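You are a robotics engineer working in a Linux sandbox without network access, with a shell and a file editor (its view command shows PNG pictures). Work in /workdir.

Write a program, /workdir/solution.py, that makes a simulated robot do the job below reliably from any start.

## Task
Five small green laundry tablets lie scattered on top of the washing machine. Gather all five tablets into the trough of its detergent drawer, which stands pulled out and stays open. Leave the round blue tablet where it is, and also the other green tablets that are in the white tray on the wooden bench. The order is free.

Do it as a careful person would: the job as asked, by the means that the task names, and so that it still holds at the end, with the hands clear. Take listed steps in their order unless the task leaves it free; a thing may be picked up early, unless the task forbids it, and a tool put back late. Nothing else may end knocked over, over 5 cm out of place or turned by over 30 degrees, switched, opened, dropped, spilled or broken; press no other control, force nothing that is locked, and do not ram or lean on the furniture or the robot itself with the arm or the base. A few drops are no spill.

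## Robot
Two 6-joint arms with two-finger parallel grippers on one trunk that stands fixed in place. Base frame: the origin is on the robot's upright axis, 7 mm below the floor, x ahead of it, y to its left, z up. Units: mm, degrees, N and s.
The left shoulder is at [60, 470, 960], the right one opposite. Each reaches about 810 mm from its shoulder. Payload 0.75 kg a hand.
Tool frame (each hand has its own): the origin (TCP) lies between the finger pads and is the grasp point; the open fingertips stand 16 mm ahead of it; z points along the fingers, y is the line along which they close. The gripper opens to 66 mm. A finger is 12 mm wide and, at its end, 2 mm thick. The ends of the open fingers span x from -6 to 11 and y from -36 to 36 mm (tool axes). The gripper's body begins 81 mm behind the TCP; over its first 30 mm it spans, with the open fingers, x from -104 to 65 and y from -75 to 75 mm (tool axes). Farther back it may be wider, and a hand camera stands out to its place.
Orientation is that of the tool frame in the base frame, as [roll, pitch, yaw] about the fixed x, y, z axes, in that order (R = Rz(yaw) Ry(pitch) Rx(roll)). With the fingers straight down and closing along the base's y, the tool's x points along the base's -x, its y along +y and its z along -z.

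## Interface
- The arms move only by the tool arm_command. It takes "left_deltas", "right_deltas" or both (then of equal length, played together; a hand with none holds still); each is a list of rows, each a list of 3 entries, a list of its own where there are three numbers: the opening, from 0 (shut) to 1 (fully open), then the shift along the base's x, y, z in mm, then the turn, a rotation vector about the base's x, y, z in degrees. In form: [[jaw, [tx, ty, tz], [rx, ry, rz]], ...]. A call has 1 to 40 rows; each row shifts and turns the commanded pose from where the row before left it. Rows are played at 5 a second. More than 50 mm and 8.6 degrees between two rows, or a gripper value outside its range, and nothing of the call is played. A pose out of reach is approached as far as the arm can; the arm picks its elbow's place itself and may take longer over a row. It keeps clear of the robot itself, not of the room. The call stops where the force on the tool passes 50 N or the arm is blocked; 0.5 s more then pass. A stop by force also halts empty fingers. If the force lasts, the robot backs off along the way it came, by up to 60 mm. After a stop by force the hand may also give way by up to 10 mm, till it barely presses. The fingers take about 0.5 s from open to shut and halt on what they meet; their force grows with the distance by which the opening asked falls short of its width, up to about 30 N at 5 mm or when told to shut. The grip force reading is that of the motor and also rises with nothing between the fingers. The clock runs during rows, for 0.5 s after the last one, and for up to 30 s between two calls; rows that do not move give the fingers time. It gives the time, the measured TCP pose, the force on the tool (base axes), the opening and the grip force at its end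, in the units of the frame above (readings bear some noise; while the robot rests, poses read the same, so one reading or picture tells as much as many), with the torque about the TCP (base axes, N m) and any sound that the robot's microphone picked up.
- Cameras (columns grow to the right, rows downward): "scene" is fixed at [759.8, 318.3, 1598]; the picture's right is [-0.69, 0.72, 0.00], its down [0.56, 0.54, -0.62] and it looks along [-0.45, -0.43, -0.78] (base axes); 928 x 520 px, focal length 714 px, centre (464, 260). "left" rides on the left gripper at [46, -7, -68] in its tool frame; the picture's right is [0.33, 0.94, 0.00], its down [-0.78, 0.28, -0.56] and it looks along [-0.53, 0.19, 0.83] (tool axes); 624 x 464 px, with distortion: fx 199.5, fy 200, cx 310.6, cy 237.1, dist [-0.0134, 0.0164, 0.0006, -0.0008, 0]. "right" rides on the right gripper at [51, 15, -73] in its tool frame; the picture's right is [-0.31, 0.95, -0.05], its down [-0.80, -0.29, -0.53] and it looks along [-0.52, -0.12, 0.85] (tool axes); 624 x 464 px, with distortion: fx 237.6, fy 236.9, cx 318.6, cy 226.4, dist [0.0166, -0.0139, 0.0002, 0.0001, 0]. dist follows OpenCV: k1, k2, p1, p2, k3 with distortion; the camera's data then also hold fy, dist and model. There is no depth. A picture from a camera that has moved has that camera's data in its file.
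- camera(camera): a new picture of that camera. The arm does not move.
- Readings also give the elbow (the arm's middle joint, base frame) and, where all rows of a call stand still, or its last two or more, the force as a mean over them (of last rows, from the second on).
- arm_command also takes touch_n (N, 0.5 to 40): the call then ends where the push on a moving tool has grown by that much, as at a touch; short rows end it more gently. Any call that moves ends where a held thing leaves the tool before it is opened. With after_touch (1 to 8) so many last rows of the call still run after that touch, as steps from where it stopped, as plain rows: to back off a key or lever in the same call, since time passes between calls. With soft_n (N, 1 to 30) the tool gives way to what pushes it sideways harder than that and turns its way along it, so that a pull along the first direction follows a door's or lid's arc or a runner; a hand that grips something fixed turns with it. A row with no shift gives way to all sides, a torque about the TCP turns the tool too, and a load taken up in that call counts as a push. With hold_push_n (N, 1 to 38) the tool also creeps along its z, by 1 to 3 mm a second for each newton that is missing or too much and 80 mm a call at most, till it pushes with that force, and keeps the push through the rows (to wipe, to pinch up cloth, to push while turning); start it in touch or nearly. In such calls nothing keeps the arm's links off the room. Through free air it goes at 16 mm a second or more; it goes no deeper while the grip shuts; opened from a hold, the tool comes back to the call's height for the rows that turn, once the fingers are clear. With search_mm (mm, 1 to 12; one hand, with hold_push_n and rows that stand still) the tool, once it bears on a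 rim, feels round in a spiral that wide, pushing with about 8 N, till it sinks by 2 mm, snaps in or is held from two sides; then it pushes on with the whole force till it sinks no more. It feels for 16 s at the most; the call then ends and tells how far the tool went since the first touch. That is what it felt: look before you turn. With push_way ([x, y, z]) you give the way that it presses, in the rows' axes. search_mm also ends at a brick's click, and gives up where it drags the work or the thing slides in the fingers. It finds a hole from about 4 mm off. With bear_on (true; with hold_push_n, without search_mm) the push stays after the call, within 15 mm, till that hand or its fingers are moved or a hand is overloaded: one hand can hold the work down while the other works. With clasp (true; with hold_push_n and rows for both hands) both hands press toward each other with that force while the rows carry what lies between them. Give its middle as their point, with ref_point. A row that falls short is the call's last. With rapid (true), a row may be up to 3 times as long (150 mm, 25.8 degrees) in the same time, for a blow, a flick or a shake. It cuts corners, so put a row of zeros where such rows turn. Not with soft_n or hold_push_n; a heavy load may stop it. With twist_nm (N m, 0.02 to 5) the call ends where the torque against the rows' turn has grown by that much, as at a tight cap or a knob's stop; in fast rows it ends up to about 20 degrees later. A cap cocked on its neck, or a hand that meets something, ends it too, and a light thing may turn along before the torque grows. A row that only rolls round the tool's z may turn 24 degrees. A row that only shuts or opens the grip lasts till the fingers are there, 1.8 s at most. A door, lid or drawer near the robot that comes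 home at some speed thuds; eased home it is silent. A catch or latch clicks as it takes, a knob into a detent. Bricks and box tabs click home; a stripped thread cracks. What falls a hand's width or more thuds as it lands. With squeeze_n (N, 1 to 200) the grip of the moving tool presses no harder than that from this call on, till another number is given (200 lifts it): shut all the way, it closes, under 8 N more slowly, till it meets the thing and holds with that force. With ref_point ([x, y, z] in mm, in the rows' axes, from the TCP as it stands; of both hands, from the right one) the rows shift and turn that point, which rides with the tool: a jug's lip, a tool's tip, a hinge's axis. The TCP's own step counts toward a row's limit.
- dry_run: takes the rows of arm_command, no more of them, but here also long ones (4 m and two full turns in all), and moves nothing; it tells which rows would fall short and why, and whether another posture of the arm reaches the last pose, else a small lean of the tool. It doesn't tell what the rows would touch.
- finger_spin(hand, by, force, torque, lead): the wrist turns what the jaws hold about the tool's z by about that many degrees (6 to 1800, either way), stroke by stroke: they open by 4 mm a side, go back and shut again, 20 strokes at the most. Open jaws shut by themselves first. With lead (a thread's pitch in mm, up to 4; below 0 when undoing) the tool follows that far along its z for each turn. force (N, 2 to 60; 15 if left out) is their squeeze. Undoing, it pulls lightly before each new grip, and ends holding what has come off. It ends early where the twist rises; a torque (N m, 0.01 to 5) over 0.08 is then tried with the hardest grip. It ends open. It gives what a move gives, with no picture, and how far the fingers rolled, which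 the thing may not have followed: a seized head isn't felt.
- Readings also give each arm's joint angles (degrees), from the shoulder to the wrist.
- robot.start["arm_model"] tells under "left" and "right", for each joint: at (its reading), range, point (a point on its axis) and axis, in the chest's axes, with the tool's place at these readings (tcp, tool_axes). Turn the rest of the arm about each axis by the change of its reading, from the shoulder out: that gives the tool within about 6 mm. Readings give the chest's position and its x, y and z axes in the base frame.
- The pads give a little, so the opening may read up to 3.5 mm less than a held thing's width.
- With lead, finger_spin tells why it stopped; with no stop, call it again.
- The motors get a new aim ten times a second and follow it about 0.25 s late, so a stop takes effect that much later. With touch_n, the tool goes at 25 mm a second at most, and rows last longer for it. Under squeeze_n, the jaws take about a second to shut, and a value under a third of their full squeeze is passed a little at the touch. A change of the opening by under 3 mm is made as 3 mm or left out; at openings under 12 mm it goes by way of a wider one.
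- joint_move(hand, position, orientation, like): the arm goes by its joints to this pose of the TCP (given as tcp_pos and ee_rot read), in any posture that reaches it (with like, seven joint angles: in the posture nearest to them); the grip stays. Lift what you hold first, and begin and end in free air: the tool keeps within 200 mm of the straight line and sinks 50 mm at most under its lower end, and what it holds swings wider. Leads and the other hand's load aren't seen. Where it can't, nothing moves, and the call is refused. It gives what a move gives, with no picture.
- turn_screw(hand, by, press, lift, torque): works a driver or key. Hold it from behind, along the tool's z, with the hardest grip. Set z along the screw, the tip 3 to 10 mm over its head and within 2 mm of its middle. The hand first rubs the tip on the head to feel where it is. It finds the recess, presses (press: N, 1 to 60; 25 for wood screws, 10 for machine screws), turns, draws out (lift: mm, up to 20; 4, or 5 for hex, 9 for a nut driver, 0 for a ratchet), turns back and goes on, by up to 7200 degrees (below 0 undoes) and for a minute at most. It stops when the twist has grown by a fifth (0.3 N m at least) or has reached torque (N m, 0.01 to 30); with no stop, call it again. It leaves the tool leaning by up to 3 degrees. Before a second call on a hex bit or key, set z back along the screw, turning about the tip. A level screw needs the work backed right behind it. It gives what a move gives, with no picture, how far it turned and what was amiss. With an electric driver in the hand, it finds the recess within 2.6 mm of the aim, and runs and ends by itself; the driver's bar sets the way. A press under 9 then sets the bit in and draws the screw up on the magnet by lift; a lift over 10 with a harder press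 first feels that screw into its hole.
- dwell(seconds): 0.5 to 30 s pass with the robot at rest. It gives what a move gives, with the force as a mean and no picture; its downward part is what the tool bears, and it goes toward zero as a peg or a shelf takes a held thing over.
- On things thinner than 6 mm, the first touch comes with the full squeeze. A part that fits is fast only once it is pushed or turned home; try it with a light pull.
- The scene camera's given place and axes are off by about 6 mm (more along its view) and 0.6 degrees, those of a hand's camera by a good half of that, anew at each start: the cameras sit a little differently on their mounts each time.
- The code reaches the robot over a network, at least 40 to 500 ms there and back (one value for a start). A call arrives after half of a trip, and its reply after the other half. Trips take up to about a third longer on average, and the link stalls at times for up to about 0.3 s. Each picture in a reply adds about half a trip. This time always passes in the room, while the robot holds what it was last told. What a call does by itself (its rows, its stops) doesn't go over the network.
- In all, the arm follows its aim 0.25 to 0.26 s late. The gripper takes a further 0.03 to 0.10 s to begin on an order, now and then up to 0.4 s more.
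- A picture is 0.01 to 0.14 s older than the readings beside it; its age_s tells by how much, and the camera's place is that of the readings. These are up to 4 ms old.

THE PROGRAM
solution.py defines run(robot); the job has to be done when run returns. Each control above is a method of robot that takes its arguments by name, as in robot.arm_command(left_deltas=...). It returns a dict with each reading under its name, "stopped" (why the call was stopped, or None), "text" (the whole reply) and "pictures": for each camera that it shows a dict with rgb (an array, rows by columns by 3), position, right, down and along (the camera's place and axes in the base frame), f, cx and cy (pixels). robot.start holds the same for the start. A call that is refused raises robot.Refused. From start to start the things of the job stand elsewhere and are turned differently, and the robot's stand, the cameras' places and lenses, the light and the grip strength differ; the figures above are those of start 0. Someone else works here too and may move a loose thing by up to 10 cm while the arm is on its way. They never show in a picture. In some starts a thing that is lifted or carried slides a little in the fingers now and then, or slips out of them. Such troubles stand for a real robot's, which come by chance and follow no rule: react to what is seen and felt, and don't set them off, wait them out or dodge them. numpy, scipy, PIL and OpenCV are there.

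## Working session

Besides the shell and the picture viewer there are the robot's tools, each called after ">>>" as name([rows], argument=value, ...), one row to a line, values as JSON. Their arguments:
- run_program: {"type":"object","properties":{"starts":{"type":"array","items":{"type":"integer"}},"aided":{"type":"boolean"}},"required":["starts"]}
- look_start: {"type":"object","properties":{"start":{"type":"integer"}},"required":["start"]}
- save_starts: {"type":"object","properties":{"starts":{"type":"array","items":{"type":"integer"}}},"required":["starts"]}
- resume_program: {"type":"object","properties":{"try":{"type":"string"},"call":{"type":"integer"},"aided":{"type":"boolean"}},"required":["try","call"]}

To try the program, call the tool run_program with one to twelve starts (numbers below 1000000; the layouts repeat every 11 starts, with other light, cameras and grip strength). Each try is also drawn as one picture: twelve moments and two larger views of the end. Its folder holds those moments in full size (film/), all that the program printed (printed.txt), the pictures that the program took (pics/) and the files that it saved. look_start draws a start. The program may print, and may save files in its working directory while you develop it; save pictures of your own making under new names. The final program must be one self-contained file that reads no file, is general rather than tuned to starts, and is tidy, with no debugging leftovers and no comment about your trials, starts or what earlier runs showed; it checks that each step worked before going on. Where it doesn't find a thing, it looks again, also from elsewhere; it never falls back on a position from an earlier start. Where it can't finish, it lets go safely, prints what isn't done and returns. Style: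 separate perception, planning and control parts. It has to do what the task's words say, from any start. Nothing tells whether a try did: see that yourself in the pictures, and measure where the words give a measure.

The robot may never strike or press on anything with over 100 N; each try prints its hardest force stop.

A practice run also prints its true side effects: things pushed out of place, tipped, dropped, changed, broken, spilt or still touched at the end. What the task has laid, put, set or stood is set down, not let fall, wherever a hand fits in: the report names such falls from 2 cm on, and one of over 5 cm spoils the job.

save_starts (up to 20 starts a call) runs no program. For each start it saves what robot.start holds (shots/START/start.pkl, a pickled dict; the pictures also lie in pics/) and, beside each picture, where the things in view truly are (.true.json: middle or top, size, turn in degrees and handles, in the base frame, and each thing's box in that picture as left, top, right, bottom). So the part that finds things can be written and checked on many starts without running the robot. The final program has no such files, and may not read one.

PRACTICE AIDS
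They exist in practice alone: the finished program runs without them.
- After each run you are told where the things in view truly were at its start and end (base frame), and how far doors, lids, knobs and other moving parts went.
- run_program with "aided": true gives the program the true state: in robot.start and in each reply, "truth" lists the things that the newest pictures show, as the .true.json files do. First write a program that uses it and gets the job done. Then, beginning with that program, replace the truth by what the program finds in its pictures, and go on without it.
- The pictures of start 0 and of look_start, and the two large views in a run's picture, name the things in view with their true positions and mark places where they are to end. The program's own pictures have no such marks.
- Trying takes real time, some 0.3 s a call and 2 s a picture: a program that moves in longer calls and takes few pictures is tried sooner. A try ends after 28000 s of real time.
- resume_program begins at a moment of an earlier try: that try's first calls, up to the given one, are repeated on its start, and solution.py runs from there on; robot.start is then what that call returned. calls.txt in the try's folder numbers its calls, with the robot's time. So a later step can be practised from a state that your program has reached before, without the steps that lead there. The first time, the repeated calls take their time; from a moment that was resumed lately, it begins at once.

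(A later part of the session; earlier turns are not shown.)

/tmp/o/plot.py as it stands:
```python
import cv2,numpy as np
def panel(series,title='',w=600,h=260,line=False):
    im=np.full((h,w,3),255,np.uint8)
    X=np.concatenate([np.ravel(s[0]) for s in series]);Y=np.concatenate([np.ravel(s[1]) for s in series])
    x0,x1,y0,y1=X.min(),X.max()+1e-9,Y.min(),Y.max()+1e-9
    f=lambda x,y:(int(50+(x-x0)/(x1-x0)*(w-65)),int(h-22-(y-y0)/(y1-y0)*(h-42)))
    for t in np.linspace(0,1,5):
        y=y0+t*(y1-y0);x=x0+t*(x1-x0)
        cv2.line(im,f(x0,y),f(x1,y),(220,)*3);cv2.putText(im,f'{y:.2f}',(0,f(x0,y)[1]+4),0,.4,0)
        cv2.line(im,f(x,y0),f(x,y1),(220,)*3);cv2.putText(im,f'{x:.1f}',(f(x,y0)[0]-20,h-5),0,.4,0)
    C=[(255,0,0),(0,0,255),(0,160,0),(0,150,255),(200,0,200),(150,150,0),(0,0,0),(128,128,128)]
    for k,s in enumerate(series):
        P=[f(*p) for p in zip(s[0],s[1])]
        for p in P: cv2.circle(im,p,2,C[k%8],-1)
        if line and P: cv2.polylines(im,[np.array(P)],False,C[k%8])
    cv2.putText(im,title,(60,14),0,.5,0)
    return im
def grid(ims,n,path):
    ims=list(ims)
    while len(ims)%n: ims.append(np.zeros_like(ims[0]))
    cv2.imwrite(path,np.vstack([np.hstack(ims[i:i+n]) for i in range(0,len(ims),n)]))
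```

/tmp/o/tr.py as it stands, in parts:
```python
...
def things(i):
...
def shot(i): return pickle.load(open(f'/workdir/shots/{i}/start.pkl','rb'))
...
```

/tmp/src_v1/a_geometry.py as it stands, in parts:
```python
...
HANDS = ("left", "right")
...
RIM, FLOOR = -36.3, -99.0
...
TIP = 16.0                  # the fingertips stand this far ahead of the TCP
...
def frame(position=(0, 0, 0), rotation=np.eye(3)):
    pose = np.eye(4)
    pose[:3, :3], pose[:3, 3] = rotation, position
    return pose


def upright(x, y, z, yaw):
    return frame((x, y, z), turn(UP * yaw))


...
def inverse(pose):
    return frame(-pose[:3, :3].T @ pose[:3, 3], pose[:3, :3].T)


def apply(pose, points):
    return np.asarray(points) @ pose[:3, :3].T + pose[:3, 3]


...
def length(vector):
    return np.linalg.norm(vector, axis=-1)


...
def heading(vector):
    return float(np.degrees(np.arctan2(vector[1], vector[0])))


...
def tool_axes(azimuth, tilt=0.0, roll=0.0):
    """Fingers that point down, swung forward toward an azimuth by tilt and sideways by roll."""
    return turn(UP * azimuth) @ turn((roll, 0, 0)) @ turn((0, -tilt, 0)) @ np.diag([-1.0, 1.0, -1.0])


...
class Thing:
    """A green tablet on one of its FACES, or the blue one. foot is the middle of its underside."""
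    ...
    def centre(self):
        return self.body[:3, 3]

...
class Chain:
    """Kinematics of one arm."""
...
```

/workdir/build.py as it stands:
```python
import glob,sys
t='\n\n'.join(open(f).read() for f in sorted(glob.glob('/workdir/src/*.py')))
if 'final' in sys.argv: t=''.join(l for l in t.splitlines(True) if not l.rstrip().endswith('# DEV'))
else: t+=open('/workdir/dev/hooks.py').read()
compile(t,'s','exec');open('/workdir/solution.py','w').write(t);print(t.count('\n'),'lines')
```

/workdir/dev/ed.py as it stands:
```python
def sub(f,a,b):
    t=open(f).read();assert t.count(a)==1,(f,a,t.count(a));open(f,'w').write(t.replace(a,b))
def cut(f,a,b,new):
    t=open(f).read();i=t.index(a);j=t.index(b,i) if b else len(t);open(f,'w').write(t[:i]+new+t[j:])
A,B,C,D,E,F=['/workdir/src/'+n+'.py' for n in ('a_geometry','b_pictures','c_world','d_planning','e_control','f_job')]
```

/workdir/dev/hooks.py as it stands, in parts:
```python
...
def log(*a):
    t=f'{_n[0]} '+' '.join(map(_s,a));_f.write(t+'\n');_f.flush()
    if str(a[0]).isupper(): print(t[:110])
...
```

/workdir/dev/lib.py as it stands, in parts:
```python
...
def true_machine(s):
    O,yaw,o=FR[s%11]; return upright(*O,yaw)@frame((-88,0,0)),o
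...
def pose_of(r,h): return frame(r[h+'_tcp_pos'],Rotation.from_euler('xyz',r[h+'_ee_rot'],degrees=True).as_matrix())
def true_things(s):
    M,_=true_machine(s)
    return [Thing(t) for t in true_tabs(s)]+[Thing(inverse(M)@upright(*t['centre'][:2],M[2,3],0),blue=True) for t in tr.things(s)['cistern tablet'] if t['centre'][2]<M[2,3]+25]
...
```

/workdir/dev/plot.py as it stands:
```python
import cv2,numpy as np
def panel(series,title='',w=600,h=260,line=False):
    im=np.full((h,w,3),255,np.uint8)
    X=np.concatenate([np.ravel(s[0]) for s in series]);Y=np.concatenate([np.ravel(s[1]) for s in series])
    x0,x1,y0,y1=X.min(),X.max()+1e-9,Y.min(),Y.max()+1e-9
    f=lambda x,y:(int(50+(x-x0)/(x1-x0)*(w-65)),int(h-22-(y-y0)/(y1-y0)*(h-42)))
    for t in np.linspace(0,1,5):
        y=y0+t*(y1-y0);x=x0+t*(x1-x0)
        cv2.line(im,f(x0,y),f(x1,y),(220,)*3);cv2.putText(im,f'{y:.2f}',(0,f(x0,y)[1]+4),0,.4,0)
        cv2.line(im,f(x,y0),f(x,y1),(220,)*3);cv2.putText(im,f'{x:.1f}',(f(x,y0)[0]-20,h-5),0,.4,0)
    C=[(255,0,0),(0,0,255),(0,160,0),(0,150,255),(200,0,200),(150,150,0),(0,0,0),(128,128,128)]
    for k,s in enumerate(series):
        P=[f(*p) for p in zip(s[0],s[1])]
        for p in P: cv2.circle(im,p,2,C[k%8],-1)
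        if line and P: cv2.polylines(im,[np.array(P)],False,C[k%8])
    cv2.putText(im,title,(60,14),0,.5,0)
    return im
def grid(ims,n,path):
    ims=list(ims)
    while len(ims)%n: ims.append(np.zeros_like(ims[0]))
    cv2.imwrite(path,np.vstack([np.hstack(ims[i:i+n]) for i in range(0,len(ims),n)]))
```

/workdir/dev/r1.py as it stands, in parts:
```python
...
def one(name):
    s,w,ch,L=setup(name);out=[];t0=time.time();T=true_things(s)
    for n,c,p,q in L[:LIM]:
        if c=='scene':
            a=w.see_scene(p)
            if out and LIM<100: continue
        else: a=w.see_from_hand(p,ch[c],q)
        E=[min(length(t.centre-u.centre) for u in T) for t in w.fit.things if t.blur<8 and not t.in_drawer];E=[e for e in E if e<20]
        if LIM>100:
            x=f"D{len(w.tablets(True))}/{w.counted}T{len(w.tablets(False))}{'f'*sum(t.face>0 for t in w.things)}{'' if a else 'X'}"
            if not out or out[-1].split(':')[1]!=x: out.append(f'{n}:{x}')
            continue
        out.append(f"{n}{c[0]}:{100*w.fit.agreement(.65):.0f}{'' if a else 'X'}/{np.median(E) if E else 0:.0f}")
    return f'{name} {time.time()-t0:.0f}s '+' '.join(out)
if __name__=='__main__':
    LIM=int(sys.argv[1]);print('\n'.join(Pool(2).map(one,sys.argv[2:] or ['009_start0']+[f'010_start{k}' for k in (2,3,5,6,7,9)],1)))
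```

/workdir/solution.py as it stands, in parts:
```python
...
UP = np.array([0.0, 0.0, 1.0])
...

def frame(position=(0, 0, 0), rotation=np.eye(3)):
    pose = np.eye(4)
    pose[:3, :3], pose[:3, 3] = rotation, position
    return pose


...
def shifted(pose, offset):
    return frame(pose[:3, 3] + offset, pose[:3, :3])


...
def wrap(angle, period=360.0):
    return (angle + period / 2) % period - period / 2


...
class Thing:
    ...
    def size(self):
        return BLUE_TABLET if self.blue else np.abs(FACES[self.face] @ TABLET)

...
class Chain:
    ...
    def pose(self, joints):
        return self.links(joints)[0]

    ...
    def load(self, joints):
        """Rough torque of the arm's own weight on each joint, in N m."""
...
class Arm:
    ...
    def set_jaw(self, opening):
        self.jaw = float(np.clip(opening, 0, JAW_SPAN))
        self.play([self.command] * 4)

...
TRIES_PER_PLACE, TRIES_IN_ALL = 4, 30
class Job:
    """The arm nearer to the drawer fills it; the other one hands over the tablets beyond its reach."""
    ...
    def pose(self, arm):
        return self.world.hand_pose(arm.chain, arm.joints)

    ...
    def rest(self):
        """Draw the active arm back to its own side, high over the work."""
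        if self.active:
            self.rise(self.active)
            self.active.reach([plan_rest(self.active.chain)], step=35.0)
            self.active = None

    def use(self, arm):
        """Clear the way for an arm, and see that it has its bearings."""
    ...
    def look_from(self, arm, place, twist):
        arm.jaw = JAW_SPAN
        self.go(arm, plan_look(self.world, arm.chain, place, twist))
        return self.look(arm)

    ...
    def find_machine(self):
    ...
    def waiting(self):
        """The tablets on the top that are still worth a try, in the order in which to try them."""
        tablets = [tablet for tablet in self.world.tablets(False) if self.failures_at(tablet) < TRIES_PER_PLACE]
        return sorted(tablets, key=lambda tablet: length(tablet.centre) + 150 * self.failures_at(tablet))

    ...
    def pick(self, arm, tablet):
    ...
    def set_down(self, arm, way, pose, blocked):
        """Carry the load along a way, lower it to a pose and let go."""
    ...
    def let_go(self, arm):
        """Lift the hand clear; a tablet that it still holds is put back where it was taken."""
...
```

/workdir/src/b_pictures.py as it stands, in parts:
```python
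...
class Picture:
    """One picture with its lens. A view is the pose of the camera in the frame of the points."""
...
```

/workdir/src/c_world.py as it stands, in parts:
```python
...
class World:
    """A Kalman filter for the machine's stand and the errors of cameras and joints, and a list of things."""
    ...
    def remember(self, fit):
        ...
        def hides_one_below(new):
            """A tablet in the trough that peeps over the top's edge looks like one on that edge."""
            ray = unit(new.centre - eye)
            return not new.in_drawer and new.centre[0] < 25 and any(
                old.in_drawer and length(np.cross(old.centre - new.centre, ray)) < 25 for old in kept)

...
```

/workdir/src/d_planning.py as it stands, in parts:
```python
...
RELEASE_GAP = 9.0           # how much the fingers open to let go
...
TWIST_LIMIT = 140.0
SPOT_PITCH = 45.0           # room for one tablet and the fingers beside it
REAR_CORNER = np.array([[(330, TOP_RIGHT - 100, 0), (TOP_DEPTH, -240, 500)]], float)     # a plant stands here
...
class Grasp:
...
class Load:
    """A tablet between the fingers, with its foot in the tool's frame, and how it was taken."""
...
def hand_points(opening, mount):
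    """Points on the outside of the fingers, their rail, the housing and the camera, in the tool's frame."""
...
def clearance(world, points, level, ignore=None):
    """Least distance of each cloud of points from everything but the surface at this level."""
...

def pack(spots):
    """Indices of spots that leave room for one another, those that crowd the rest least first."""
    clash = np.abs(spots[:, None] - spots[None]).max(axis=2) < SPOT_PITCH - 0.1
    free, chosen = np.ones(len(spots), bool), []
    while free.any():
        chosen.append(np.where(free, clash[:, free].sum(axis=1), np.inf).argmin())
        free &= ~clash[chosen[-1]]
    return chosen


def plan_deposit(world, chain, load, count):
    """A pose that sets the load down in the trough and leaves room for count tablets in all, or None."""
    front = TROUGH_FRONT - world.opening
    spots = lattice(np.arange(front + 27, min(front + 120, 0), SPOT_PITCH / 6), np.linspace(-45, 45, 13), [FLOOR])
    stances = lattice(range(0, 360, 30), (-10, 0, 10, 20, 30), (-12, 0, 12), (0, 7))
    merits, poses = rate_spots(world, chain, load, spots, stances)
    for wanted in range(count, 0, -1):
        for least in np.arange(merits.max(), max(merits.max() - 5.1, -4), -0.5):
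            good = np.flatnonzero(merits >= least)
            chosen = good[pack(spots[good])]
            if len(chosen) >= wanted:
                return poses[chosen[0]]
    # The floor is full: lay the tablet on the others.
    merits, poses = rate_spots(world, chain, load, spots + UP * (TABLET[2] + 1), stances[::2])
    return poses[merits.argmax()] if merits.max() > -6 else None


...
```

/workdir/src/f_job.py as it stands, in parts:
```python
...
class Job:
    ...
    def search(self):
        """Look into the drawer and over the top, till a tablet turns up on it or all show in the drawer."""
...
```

```bash
cd /workdir/dev; cat > p2.py <<'E'
"packing over openings and random grasps"
from lib import *
from multiprocessing import Pool
def one(a):
    s,o,seed=a;st=tr.shot(s);M,o0=true_machine(s);M=M@frame(((o-o0)/2,0,0));ch={h:Chain(st,h) for h in HANDS};rng=np.random.default_rng(seed+o)
    w=World((*M[:2,3],heading(M[:3,0]),o),{h:inverse(pose_of(st,h))@Picture(st['pictures'][h]).stated for h in HANDS});w.x[2]=M[2,3]
    main=min(HANDS,key=lambda h:length(ch[h].shoulder-apply(M,(-o/2,0,0))));out=f'{s} o{o}';t0=time.time()
    for k in range(5):
        tilt=rng.choice([0,0,0,15,30]);q=rng.random()<.25;t=Thing(upright(0,0,0,90*q));ax=tool_axes(0,tilt);p=-ax@(2.5,0,TIP-5)*(1,1,0);p[2]+=4-(ax@(9,0,TIP))[2];p+=rng.normal(0,1.2,3)*(1,0,1)
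        L=Load(replace(t,foot=inverse(frame(p,ax))@t.foot),Grasp(None,0,36 if q else 28,tilt,0));P=plan_deposit(w,ch[main],L,5-k)
        if P is None: out+=' NONE';continue
        pts=apply(P,np.vstack([hand_points(L.grasp.width+RELEASE_GAP,w.mounts[main]),L.points]));c=clearance(w,pts,FLOOR);F=P@L.tablet.body;lift=pts[:,2].min()-FLOOR
        out+=f' ({F[0,3]:.0f},{F[1,3]:.0f} c{c:.0f}'+(f' L{lift:.0f}' if lift>1 else '')+')';w.things.append(Thing(upright(*(F[:2,3]+rng.normal(0,1.8,2)),FLOOR,heading(F[:3,0])+rng.normal(0,3))))
    return out+f' {time.time()-t0:.0f}s'
if __name__=='__main__': print('\n'.join(Pool(2).map(one,eval(sys.argv[1]),1)))
E
python - <<'E'
from ed import *
sub(C,'new.centre[0] < 25 and any','new.centre[0] < 40 and any')
sub(D,'SPOT_PITCH = 45.0           # room for one tablet and the fingers beside it','SPOT_PITCHES = (45.0, 37.5)  # ample and tight room for one tablet and the fingers beside it')
sub(D,'def pack(spots):','def pack(spots, pitch):')
sub(D,'< SPOT_PITCH - 0.1','< pitch - 0.1')
sub(D,'SPOT_PITCH / 6), np.linspace(-45, 45, 13)','7.5), np.arange(-45, 46, 7.5)')
sub(D,'    for wanted in range(count, 0, -1):','    for wanted, pitch in itertools.product(range(count, 0, -1), SPOT_PITCHES):')
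sub(D,'pack(spots[good])','pack(spots[good], pitch)')
E
export OMP_NUM_THREADS=1; python p2.py "[(2,134,k) for k in range(8)]+[(2,120,0),(2,145,0),(2,145,1),(7,134,0),(6,134,0),(7,150,0)]"
```

```text
2 o134 (-90,-38 c7) (-90,15 c8) (-45,-45 c8) (-38,0 c7) (-60,38 c5) 21s
2 o134 (-38,-45 c7) (-90,-30 c7) (-90,15 c8) (-45,-8 c7) (-38,38 c8) 21s
2 o134 (-90,-22 c7) (-75,38 c9) (-38,45 c7) (-52,-45 c7) (-45,0 c8) 21s
2 o134 (-82,22 c7) (-90,-22 c6) (-38,38 c11) (-45,-15 c14) (-52,-45 c3 L7) 22s
2 o134 (-38,-45 c7) (-82,-22 c7) (-90,22 c6) (-45,38 c10) (-45,0 c8 L7) 23s
2 o134 (-38,-45 c6) (-75,-8 c9) (-30,-8 c6) (-75,45 c6) (-30,38 c8 L7) 24s
2 o134 (-82,-22 c9) (-82,22 c8) (-45,-38 c8) (-45,45 c6) (-30,8 c5) 23s
2 o134 (-75,38 c9) (-30,38 c11) (-82,-22 c9) (-45,-45 c5) (-38,-8 c5) 23s
2 o120 (-46,-38 c10) (-46,45 c8) (-68,-30 c5) (-76,8 c4 L7) (-24,0 c4) 24s
2 o145 (-41,-45 c8) (-101,-38 c8) (-94,8 c9) (-41,45 c8) (-41,8 c7) 22s
2 o145 (-94,-45 c9) (-101,38 c9) (-41,-45 c7) (-41,45 c8) (-41,0 c8) 22s
7 o134 (-38,-38 c11) (-90,-38 c6) (-90,8 c5) (-45,15 c12) (-22,8 c3) 22s
6 o134 (-90,-38 c6) (-75,22 c10) (-38,38 c9) (-38,-15 c9) (-60,-45 c7 L18) 27s
7 o150 (-106,-38 c8) (-91,22 c12) (-38,45 c6) (-46,-45 c11) (-38,0 c5) 21s
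```

```bash
cd /workdir/dev; cat > mv.py <<'E'
from lib import *
import re
for d in sorted(glob.glob('../runs/0[01][0129]_start*')):
    if not os.path.exists(d+'/log.txt'): continue
    s=int(d.split('start')[1]);P=[t.centre[:2] for t in true_things(s)];Bl=P[-1];o=[];bm=0
    for l in open(d+'/log.txt'):
        m=re.match(r'(\d+) (grasp|down) \w+ \((-?\d+),(-?\d+)',l)
        b=re.search(r'B\((-?\d+),(-?\d+)',l)
        if b: bm=max(bm,length(np.array(b.groups(),float)-Bl))
        if not m: continue
        p=np.array(m.groups()[2:],float)
        if m[2]=='down': P.append(p)
        elif min(length(p-q) for q in P)>16: o.append((m[1],p))
    if o or bm>15: print(d,o,round(bm))
E
python mv.py; grep -h SOUND ../runs/01*/log.txt | head -5
```

```text
../runs/010_start7 [('83', array([ 204., -184.]))] 12
../runs/011_start7 [('26', array([71.,  1.])), ('108', array([ 143., -225.]))] 4
../runs/012_start199 [('74', array([48., 37.]))] 4
```

```bash
cd /workdir && cat > dev/faults.py <<'E'


_KEYS=__KEYS__
_run2=run
def run(robot):
    global plan_deposit,TRIES_IN_ALL,plan_grasp
    k=min(_KEYS,key=lambda k:length(np.array(_KEYS[k])-robot.start['pictures']['scene']['position']));print('scenario',k)
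    cnt=[0]
    if k==15:
        ch,ap=Job.choose,Job.approach
        def choose(s):
            t,a=ch(s);cnt[0]+=1
            if cnt[0]==1: t.foot=shifted(t.foot,(-50,80,0))
            if cnt[0]==4: t.foot=shifted(t.foot,(20,-25,0))
            return t,a
        def approach(s,a,t):
            t,g=ap(s,a,t)
            d={2:g.pose[:3,1]*26,6:g.pose[:3,0]*15*(1,1,0)}.get(cnt[0])
            if d is not None: t.foot=shifted(t.foot,d);g.pose=shifted(g.pose,d)
            return t,g
        Job.choose,Job.approach=choose,approach
    if k==25:
        pd=plan_deposit
        def plan_deposit(*a):
            p=pd(*a);cnt[0]+=1
            if cnt[0]==1: p=frame((-90,76,-79),tool_axes(0))
            return p
    if k==17:
        sp=Job.scene_picture;st=dict(robot.start['pictures']['scene']);st['rgb']=np.random.default_rng(0).integers(20,30,st['rgb'].shape)
        Job.scene_picture=lambda s:Picture(st)
    if k==19:
        plan_deposit=lambda *a:None;TRIES_IN_ALL=2
    if k in (11,12):
        work=Job.work
        def flip(s):
            global plan_grasp
            s.find_machine();a=s.filler;s.use(a);pg=plan_grasp;az=[None]
            def steep(w,c,t,f=0,near=None):
                rad=heading(t.centre-apply(inverse(w.machine),c.shoulder))
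                q=min(range(4),key=lambda q:abs(wrap(heading(t.foot[:3,0])+90*q-(rad-80 if az[0] is None else az[0]))));az[0]=heading(t.foot[:3,0])+90*q
                ax=tool_axes(az[0],50);p=t.centre-ax@(2.5,0,9);p[2]=max(p[2],3-(ax@(9,0,TIP))[2]);wd=t.size[1-q%2]
                return Grasp(frame(p,ax),wd+26,wd,50,0)
            plan_grasp=steep
            try:
              for i in range(k-10):
                s.pick(a,s.waiting()[0]);ax=tool_axes(az[0],-32);c=np.vstack([hand_points(40,s.world.mounts[a.hand]),s.load.points])@ax.T
                p=frame((*s.load.grasp.pose[:2,3],1-c[:,2].min()),ax);s.set_down(a,[shifted(p,UP*40)],p,20);a.set_jaw(66);s.look_from(a,(30,0,110),0)
            except Miss as m: print('flip',m);s.let_go(a)
            plan_grasp=pg;s.rest();s.world=None;s.surveyed=set();log('FLIPPED');work(s)
        Job.work=flip
    _run2(robot)
E
python build.py; python - <<'E'
import pickle
K={k:[float(v) for v in pickle.load(open(f'/workdir/shots/{k}/start.pkl','rb'))['pictures']['scene']['position']] for k in (11,12,13,15,17,19,25)}
open('/workdir/solution.py','a').write(open('/workdir/dev/faults.py').read().replace('__KEYS__',repr(K)))
E
```

```text
1636 lines
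```

>>> run_program(starts=[11,12,13,15,17,19,25])

```text
start 11: the program ran to its end; ended at 414 s after 179 calls; force stops 0; side effects: none; picture: runs/013_start11/film.png
truly, at the start (base frame, mm): laundry tablet middle [485.0, 171.0, 877.0], turned 57.0 degrees; inside of the detergent drawer top [319.0, 103.0, 770.0], turned -83.0 degrees; laundry tablet middle [553.0, 75.0, 877.0], turned 39.0 degrees; laundry tablet middle [541.0, -18.0, 877.0], turned 46.0 degrees; laundry tablet middle [507.0, -163.0, 877.0], turned 132.0 degrees; laundry tablet middle [646.0, -107.0, 877.0], turned -40.0 degrees; washing machine programme dial middle [399.0, -72.0, 810.0], turned to 0.0 degrees (shut 0.0, open 250.0); detergent drawer middle [315.0, 103.0, 799.0], slid to 178.1 (shut 0.0, open 200.0); washing machine start button middle [439.0, -343.0, 797.0], slid to -0.0 (shut 0.0, open 3.0); sponge middle [387.0, -504.0, 923.0]; cistern tablet middle [614.0, 44.0, 878.0], turned -83.0 degrees
truly, at the end (base frame, mm): laundry tablet middle [298.0, 146.0, 788.0], turned -172.0 degrees; inside of the detergent drawer top [319.0, 103.0, 770.0], turned -83.0 degrees; laundry tablet middle [270.0, 111.0, 778.0], turned -83.0 degrees; laundry tablet middle [302.0, 56.0, 778.0], turned -23.0 degrees; laundry tablet middle [320.0, 96.0, 778.0], turned -83.0 degrees; laundry tablet middle [360.0, 130.0, 778.0], turned 7.0 degrees; sponge middle [387.0, -504.0, 923.0]; laundry tablet middle [508.0, -485.0, 919.0], turned -83.0 degrees; laundry tablet middle [514.0, -529.0, 919.0], turned -74.0 degrees; pod tray middle [538.0, -527.0, 924.0], turned -83.0 degrees; laundry tablet middle [558.0, -479.0, 919.0], turned -56.0 degrees; laundry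 tablet middle [519.0, -574.0, 919.0], turned -65.0 degrees; laundry tablet middle [563.0, -524.0, 919.0], turned -47.0 degrees; nail brush middle [456.0, -681.0, 924.0], turned -39.0 degrees; washing machine start button middle [439.0, -343.0, 797.0], slid to -0.0 (shut 0.0, open 3.0); laundry tablet middle [568.0, -569.0, 919.0], turned -38.0 degrees
truly, parts that move: washing machine programme dial turns from 0 (shut) to 250 (open) degrees: 0 at the start, 0 to 0 on the way, 0 at the end; detergent drawer slides from 0 (shut) to 200 (open) mm: 178.1 at the start, 178 to 178.1 on the way, 178.1 at the end; washing machine start button slides from 0 (shut) to 3 (open) mm: -0 at the start, -0 to -0 on the way, -0 at the end; washing machine door turns from 0 (shut) to 130 (open) degrees: 0 at the start, 0 to 0 on the way, 0 at the end
scenario 11
26 FLIPPED
A step didn't work: the tablet is no longer where it was
Done: all five tablets lie in the detergent drawer.
179 END F30 real 552

start 12: the program ran to its end; ended at 553 s after 252 calls; force stops 0; side effects: none; picture: runs/013_start12/film.png
truly, at the start (base frame, mm): laundry tablet middle [485.0, 150.0, 877.0], turned -45.0 degrees; inside of the detergent drawer top [328.0, 94.0, 770.0], turned -95.0 degrees; laundry tablet middle [529.0, 51.0, 877.0], turned -58.0 degrees; laundry tablet middle [493.0, -59.0, 877.0], turned 171.0 degrees; laundry tablet middle [506.0, -197.0, 877.0], turned -82.0 degrees; laundry tablet middle [614.0, -133.0, 877.0], turned 54.0 degrees; detergent drawer middle [324.0, 95.0, 798.0], slid to 195.7 (shut 0.0, open 200.0); washing machine programme dial middle [388.0, -94.0, 809.0], turned to 0.0 degrees (shut 0.0, open 250.0); cistern tablet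 middle [632.0, 82.0, 877.0], turned -95.0 degrees; washing machine start button middle [371.0, -368.0, 796.0], slid to -0.0 (shut 0.0, open 3.0); laundry tablet middle [409.0, -521.0, 919.0], turned -95.0 degrees; laundry tablet middle [459.0, -526.0, 919.0], turned -68.0 degrees; sponge middle [280.0, -549.0, 923.0]
truly, at the end (base frame, mm): laundry tablet middle [505.0, 166.0, 877.0], turned -47.0 degrees; inside of the detergent drawer top [328.0, 94.0, 770.0], turned -95.0 degrees; laundry tablet middle [282.0, 76.0, 778.0], turned 175.0 degrees; laundry tablet middle [333.0, 52.0, 778.0], turned -96.0 degrees; laundry tablet middle [370.0, 68.0, 778.0], turned -96.0 degrees; laundry tablet middle [302.0, 119.0, 778.0], turned -5.0 degrees; sponge middle [280.0, -549.0, 923.0]; laundry tablet middle [409.0, -521.0, 919.0], turned -95.0 degrees; laundry tablet middle [459.0, -526.0, 919.0], turned -68.0 degrees; pod tray middle [430.0, -568.0, 924.0], turned -95.0 degrees; laundry tablet middle [455.0, -571.0, 919.0], turned -59.0 degrees; laundry tablet middle [401.0, -611.0, 919.0], turned -77.0 degrees; washing machine start button middle [371.0, -368.0, 796.0], slid to -0.0 (shut 0.0, open 3.0); nail brush middle [302.0, -715.0, 923.0], turned -22.0 degrees; dryer water tank middle [371.0, -583.0, 811.0], turned -95.0 degrees; cistern tablet middle [588.0, -493.0, 915.0], turned -95.0 degrees
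truly, parts that move: detergent drawer slides from 0 (shut) to 200 (open) mm: 195.7 at the start, 195.7 to 195.7 on the way, 195.7 at the end; washing machine programme dial turns from 0 (shut) to 250 (open) degrees: 0 at the start, 0 to 0 on the way, 0 at the end; washing machine start button slides from 0 (shut) to 3 (open) mm: -0 at the start, -0 to -0 on the way, -0 at the end; washing machine door turns from 0 (shut) to 130 (open) degrees: 0 at the start, 0 to 0 on the way, 0 at the end; soap dispenser battery cover turns from 0 (shut) to 115 (open) degrees: -0 at the start, -0 to -0 on the way, -0 at the end
scenario 12
45 FLIPPED
A step didn't work: the tablet is no longer where it was
A step didn't work: the tablet is no longer where it was
A step didn't work: the tablet is no longer where it was
A step didn't work: the tablet is no longer where it was
Not done: 4 tablets were seen in the drawer, 1 couldn't be taken from the top and 0 weren't found.
252 END F33 real 718

start 13: the program ran to its end; ended at 420 s after 175 calls; force stops 0; side effects: none; picture: runs/013_start13/film.png
truly, at the start (base frame, mm): laundry tablet middle [481.0, 144.0, 871.0], turned -71.0 degrees; inside of the detergent drawer top [346.0, 118.0, 764.0], turned -89.0 degrees; laundry tablet middle [571.0, -74.0, 871.0], turned 10.0 degrees; laundry tablet middle [642.0, -73.0, 871.0], turned -54.0 degrees; laundry tablet middle [523.0, -20.0, 871.0], turned 91.0 degrees; laundry tablet middle [633.0, -139.0, 871.0], turned 76.0 degrees; washing machine programme dial middle [363.0, -63.0, 803.0], turned to 0.0 degrees (shut 0.0, open 250.0); detergent drawer middle [342.0, 119.0, 792.0], slid to 133.9 (shut 0.0, open 200.0); washing machine start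 button middle [374.0, -337.0, 790.0], slid to -0.0 (shut 0.0, open 3.0); laundry tablet middle [428.0, -486.0, 913.0], turned -89.0 degrees; cistern tablet middle [631.0, 87.0, 871.0], turned -89.0 degrees; laundry tablet middle [478.0, -485.0, 913.0], turned -62.0 degrees; cistern tablet middle [603.0, -439.0, 909.0], turned -89.0 degrees; laundry tablet middle [429.0, -531.0, 913.0], turned -80.0 degrees; pod tray middle [454.0, -531.0, 918.0], turned -89.0 degrees
truly, at the end (base frame, mm): laundry tablet middle [319.0, 80.0, 772.0], turned -180.0 degrees; inside of the detergent drawer top [348.0, 118.0, 764.0], turned -89.0 degrees; laundry tablet middle [320.0, 125.0, 772.0], turned 1.0 degrees; laundry tablet middle [358.0, 118.0, 772.0], turned 0.0 degrees; laundry tablet middle [366.0, 76.0, 772.0], turned -177.0 degrees; laundry tablet middle [352.0, 167.0, 772.0], turned -180.0 degrees; sponge middle [313.0, -566.0, 916.0]; laundry tablet middle [428.0, -486.0, 913.0], turned -89.0 degrees; laundry tablet middle [429.0, -531.0, 913.0], turned -80.0 degrees; laundry tablet middle [478.0, -485.0, 913.0], turned -62.0 degrees; pod tray middle [454.0, -531.0, 918.0], turned -89.0 degrees; laundry tablet middle [429.0, -576.0, 913.0], turned -71.0 degrees; laundry tablet middle [479.0, -530.0, 913.0], turned -53.0 degrees; laundry tablet middle [479.0, -575.0, 913.0], turned -44.0 degrees; nail brush middle [331.0, -674.0, 917.0], turned -15.0 degrees; washing machine start button middle [374.0, -337.0, 790.0], slid to -0.0 (shut 0.0, open 3.0)
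truly, parts that move: washing machine programme dial turns from 0 (shut) to 250 (open) degrees: 0 at the start, 0 to 0 on the way, 0 at the end; detergent drawer slides from 0 (shut) to 200 (open) mm: 133.9 at the start, 132.1 to 133.9 on the way, 132.1 at the end; washing machine start button slides from 0 (shut) to 3 (open) mm: -0 at the start, -0 to -0 on the way, -0 at the end; washing machine drum turns from 0 (shut) to 360 (open) degrees: 0 at the start, 0 to 0 on the way, 0 at the end
scenario 13
Done: all five tablets lie in the detergent drawer.
175 END F33 real 584

start 15: the program ran to its end; ended at 481 s after 202 calls; force stops 0; side effects: none; picture: runs/013_start15/film.png
truly, at the start (base frame, mm): laundry tablet middle [565.0, 65.0, 876.0], turned -158.0 degrees; inside of the detergent drawer top [341.0, 160.0, 769.0], turned -92.0 degrees; laundry tablet middle [610.0, -59.0, 876.0], turned 151.0 degrees; laundry tablet middle [608.0, -173.0, 876.0], turned -35.0 degrees; laundry tablet middle [608.0, -118.0, 876.0], turned 16.0 degrees; laundry tablet middle [497.0, -78.0, 876.0], turned -127.0 degrees; washing machine start button middle [398.0, -299.0, 795.0], slid to -0.0 (shut 0.0, open 3.0); laundry tablet middle [445.0, -450.0, 918.0], turned -92.0 degrees; laundry tablet middle [443.0, -495.0, 918.0], turned -83.0 degrees; washing machine programme dial middle [401.0, -24.0, 808.0], turned to 0.0 degrees (shut 0.0, open 250.0); pod tray middle [468.0, -496.0, 923.0], turned -92.0 degrees; sponge middle [338.0, -521.0, 921.0]; laundry tablet middle [493.0, -497.0, 918.0], turned -56.0 degrees; cistern tablet middle [622.0, -412.0, 914.0], turned -92.0 degrees; laundry tablet middle [441.0, -540.0, 918.0], turned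 -74.0 degrees; laundry tablet middle [491.0, -542.0, 918.0], turned -47.0 degrees
truly, at the end (base frame, mm): laundry tablet middle [343.0, 205.0, 777.0], turned -3.0 degrees; inside of the detergent drawer top [341.0, 160.0, 769.0], turned -92.0 degrees; laundry tablet middle [386.0, 181.0, 777.0], turned 177.0 degrees; laundry tablet middle [384.0, 138.0, 777.0], turned -2.0 degrees; laundry tablet middle [305.0, 169.0, 777.0], turned -2.0 degrees; laundry tablet middle [347.0, 138.0, 777.0], turned -92.0 degrees; sponge middle [338.0, -521.0, 921.0]; laundry tablet middle [445.0, -450.0, 918.0], turned -92.0 degrees; laundry tablet middle [443.0, -495.0, 918.0], turned -83.0 degrees; laundry tablet middle [441.0, -540.0, 918.0], turned -74.0 degrees; pod tray middle [468.0, -496.0, 923.0], turned -92.0 degrees; laundry tablet middle [495.0, -452.0, 918.0], turned -65.0 degrees; laundry tablet middle [493.0, -497.0, 918.0], turned -56.0 degrees; laundry tablet middle [491.0, -542.0, 918.0], turned -47.0 degrees; nail brush middle [314.0, -675.0, 922.0], turned -39.0 degrees; dryer water tank middle [410.0, -513.0, 810.0], turned -92.0 degrees
truly, parts that move: washing machine start button slides from 0 (shut) to 3 (open) mm: -0 at the start, -0 to -0 on the way, -0 at the end; washing machine programme dial turns from 0 (shut) to 250 (open) degrees: 0 at the start, 0 to 0 on the way, 0 at the end; detergent drawer slides from 0 (shut) to 200 (open) mm: 187 at the start, 187 to 187 on the way, 187 at the end; washing machine door turns from 0 (shut) to 130 (open) degrees: 0 at the start, 0 to 0 on the way, 0 at the end; soap dispenser battery cover turns from 0 (shut) to 115 (open) degrees: -0 at the start, -0 to -0 on the way, -0 at the end
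scenario 15
A step didn't work: something is in the right hand's way
A step didn't work: the tablet is no longer where it was
Done: all five tablets lie in the detergent drawer.
202 END F34 real 606

start 17: the program ran to its end; ended at 289 s after 96 calls; force stops 0; side effects: none; picture: runs/013_start17/film.png
truly, at the start (base frame, mm): laundry tablet middle [630.0, -420.0, 862.0], turned 90.0 degrees; inside of the detergent drawer top [371.0, -267.0, 755.0], turned -128.0 degrees; laundry tablet middle [484.0, -447.0, 862.0], turned -121.0 degrees; laundry tablet middle [404.0, -607.0, 862.0], turned 46.0 degrees; laundry tablet middle [351.0, -669.0, 862.0], turned -130.0 degrees; laundry tablet middle [484.0, -637.0, 862.0], turned 120.0 degrees; washing machine programme dial middle [317.0, -457.0, 795.0], turned to 0.0 degrees (shut 0.0, open 250.0); detergent drawer middle [367.0, -264.0, 784.0], slid to 195.1 (shut 0.0, open 200.0); cistern tablet middle [550.0, -529.0, 863.0], turned -128.0 degrees
truly, at the end (base frame, mm): laundry tablet middle [399.0, -234.0, 763.0], turned 141.0 degrees; inside of the detergent drawer top [371.0, -267.0, 755.0], turned -128.0 degrees; laundry tablet middle [345.0, -303.0, 763.0], turned -128.0 degrees; laundry tablet middle [371.0, -269.0, 763.0], turned 52.0 degrees; laundry tablet middle [391.0, -315.0, 763.0], turned 142.0 degrees; laundry tablet middle [419.0, -278.0, 763.0], turned 142.0 degrees; washing machine programme dial middle [317.0, -457.0, 795.0], turned to 0.0 degrees (shut 0.0, open 250.0); cistern tablet middle [550.0, -529.0, 863.0], turned -128.0 degrees; detergent drawer middle [367.0, -264.0, 784.0], slid to 195.1 (shut 0.0, open 200.0); washing machine start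 button middle [154.0, -678.0, 782.0], slid to -0.0 (shut 0.0, open 3.0)
truly, parts that move: washing machine programme dial turns from 0 (shut) to 250 (open) degrees: 0 at the start, 0 to 0 on the way, 0 at the end; detergent drawer slides from 0 (shut) to 200 (open) mm: 195.1 at the start, 195.1 to 195.1 on the way, 195.1 at the end; washing machine start button slides from 0 (shut) to 3 (open) mm: -0 at the start, -0 to -0 on the way, -0 at the end; washing machine door turns from 0 (shut) to 130 (open) degrees: 0 at the start, 0 to 0 on the way, 0 at the end; washing machine drum turns from 0 (shut) to 360 (open) degrees: 0 at the start, 0 to 0 on the way, 0 at the end
scenario 17
Done: all five tablets lie in the detergent drawer.
96 END F33 real 436

start 19: the program ran to its end; ended at 88 s after 48 calls; force stops 0; side effects: none; picture: runs/013_start19/film.png
truly, at the start (base frame, mm): laundry tablet middle [462.0, 104.0, 870.0], turned -36.0 degrees; inside of the detergent drawer top [340.0, 111.0, 763.0], turned -84.0 degrees; laundry tablet middle [563.0, 84.0, 870.0], turned -54.0 degrees; laundry tablet middle [597.0, -193.0, 870.0], turned -14.0 degrees; laundry tablet middle [636.0, -88.0, 870.0], turned 165.0 degrees; laundry tablet middle [655.0, -169.0, 870.0], turned -6.0 degrees; detergent drawer middle [335.0, 111.0, 791.0], slid to 171.5 (shut 0.0, open 200.0); washing machine programme dial middle [412.0, -64.0, 802.0], turned to 0.0 degrees (shut 0.0, open 250.0); cistern tablet middle [627.0, 57.0, 870.0], turned -84.0 degrees; washing machine start button middle [451.0, -335.0, 789.0], slid to -0.0 (shut 0.0, open 3.0); laundry tablet middle [520.0, -478.0, 912.0], turned -84.0 degrees; sponge middle [406.0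, -552.0, 916.0]
truly, at the end (base frame, mm): laundry tablet middle [462.0, 105.0, 870.0], turned -35.0 degrees; inside of the detergent drawer top [340.0, 111.0, 763.0], turned -84.0 degrees; laundry tablet middle [562.0, 83.0, 870.0], turned -54.0 degrees; laundry tablet middle [597.0, -193.0, 870.0], turned -14.0 degrees; laundry tablet middle [636.0, -88.0, 870.0], turned 165.0 degrees; laundry tablet middle [655.0, -169.0, 870.0], turned -6.0 degrees; sponge middle [406.0, -552.0, 916.0]; laundry tablet middle [520.0, -478.0, 912.0], turned -84.0 degrees; laundry tablet middle [525.0, -523.0, 912.0], turned -75.0 degrees; pod tray middle [550.0, -520.0, 917.0], turned -84.0 degrees; laundry tablet middle [530.0, -567.0, 912.0], turned -66.0 degrees; laundry tablet middle [570.0, -472.0, 912.0], turned -57.0 degrees; laundry tablet middle [575.0, -517.0, 912.0], turned -48.0 degrees; nail brush middle [484.0, -671.0, 916.0], turned -24.0 degrees; washing machine start button middle [451.0, -335.0, 789.0], slid to -0.0 (shut 0.0, open 3.0); laundry tablet middle [579.0, -562.0, 912.0], turned -39.0 degrees
truly, parts that move: detergent drawer slides from 0 (shut) to 200 (open) mm: 171.5 at the start, 171.5 to 171.5 on the way, 171.5 at the end; washing machine programme dial turns from 0 (shut) to 250 (open) degrees: 0 at the start, 0 to 0 on the way, 0 at the end; washing machine start button slides from 0 (shut) to 3 (open) mm: -0 at the start, -0 to -0 on the way, -0 at the end
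scenario 19
A step didn't work: there is no room for the hand in the drawer
A step didn't work: there is no room for the hand in the drawer
Not done: 0 tablets were seen in the drawer, 5 couldn't be taken from the top and 0 weren't found.
48 END F30 real 123

start 25: the program ran to its end; ended at 323 s after 144 calls; force stops 0; side effects: pod was dropped, not set down; laundry tablet was let fall 16 cm into its place; picture: runs/013_start25/film.png
truly, at the start (base frame, mm): laundry tablet middle [536.0, 92.0, 868.0], turned 81.0 degrees; inside of the detergent drawer top [349.0, 144.0, 761.0], turned -88.0 degrees; laundry tablet middle [539.0, 33.0, 868.0], turned 4.0 degrees; laundry tablet middle [563.0, -25.0, 868.0], turned 67.0 degrees; laundry tablet middle [588.0, -159.0, 868.0], turned -19.0 degrees; laundry tablet middle [523.0, 160.0, 868.0], turned -165.0 degrees; detergent drawer middle [345.0, 144.0, 789.0], slid to 194.0 (shut 0.0, open 200.0); washing machine programme dial middle [432.0, -35.0, 800.0], turned to 0.0 degrees (shut 0.0, open 250.0); cistern tablet middle [588.0, 120.0, 868.0], turned -88.0 degrees; washing machine start button middle [453.0, -308.0, 787.0], slid to -0.0 (shut 0.0, open 3.0); sponge middle [391.0, -497.0, 913.0]; laundry tablet middle [562.0, -453.0, 910.0], turned -61.0 degrees
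truly, at the end (base frame, mm): laundry tablet middle [389.0, 170.0, 769.0], turned 97.0 degrees; inside of the detergent drawer top [349.0, 144.0, 761.0], turned -88.0 degrees; laundry tablet middle [329.0, 104.0, 769.0], turned -118.0 degrees; laundry tablet middle [304.0, 156.0, 769.0], turned -88.0 degrees; laundry tablet middle [356.0, 168.0, 769.0], turned 92.0 degrees; laundry tablet middle [385.0, 113.0, 769.0], turned -73.0 degrees; sponge middle [391.0, -497.0, 913.0]; laundry tablet middle [512.0, -455.0, 910.0], turned -88.0 degrees; laundry tablet middle [514.0, -500.0, 910.0], turned -79.0 degrees; laundry tablet middle [516.0, -545.0, 910.0], turned -70.0 degrees; pod tray middle [539.0, -499.0, 915.0], turned -88.0 degrees; nail brush middle [403.0, -667.0, 914.0], turned -19.0 degrees; laundry tablet middle [562.0, -453.0, 910.0], turned -61.0 degrees; laundry tablet middle [564.0, -498.0, 910.0], turned -52.0 degrees; laundry tablet middle [566.0, -543.0, 910.0], turned -43.0 degrees; dryer water tank middle [483.0, -521.0, 802.0], turned -88.0 degrees
truly, parts that move: detergent drawer slides from 0 (shut) to 200 (open) mm: 194 at the start, 194 to 194 on the way, 194 at the end; washing machine programme dial turns from 0 (shut) to 250 (open) degrees: 0 at the start, 0 to 0 on the way, 0 at the end; washing machine start button slides from 0 (shut) to 3 (open) mm: -0 at the start, -0 to -0 on the way, -0 at the end; washing machine door turns from 0 (shut) to 130 (open) degrees: 0 at the start, 0 to 0 on the way, 0 at the end; soap dispenser battery cover turns from 0 (shut) to 115 (open) degrees: -0 at the start, -0 to -0 on the way, -0 at the end
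scenario 25
A step didn't work: there is no tablet between the fingers
29 SOUND heard: thud
Done: all five tablets lie in the detergent drawer.
144 END F35 real 431
```

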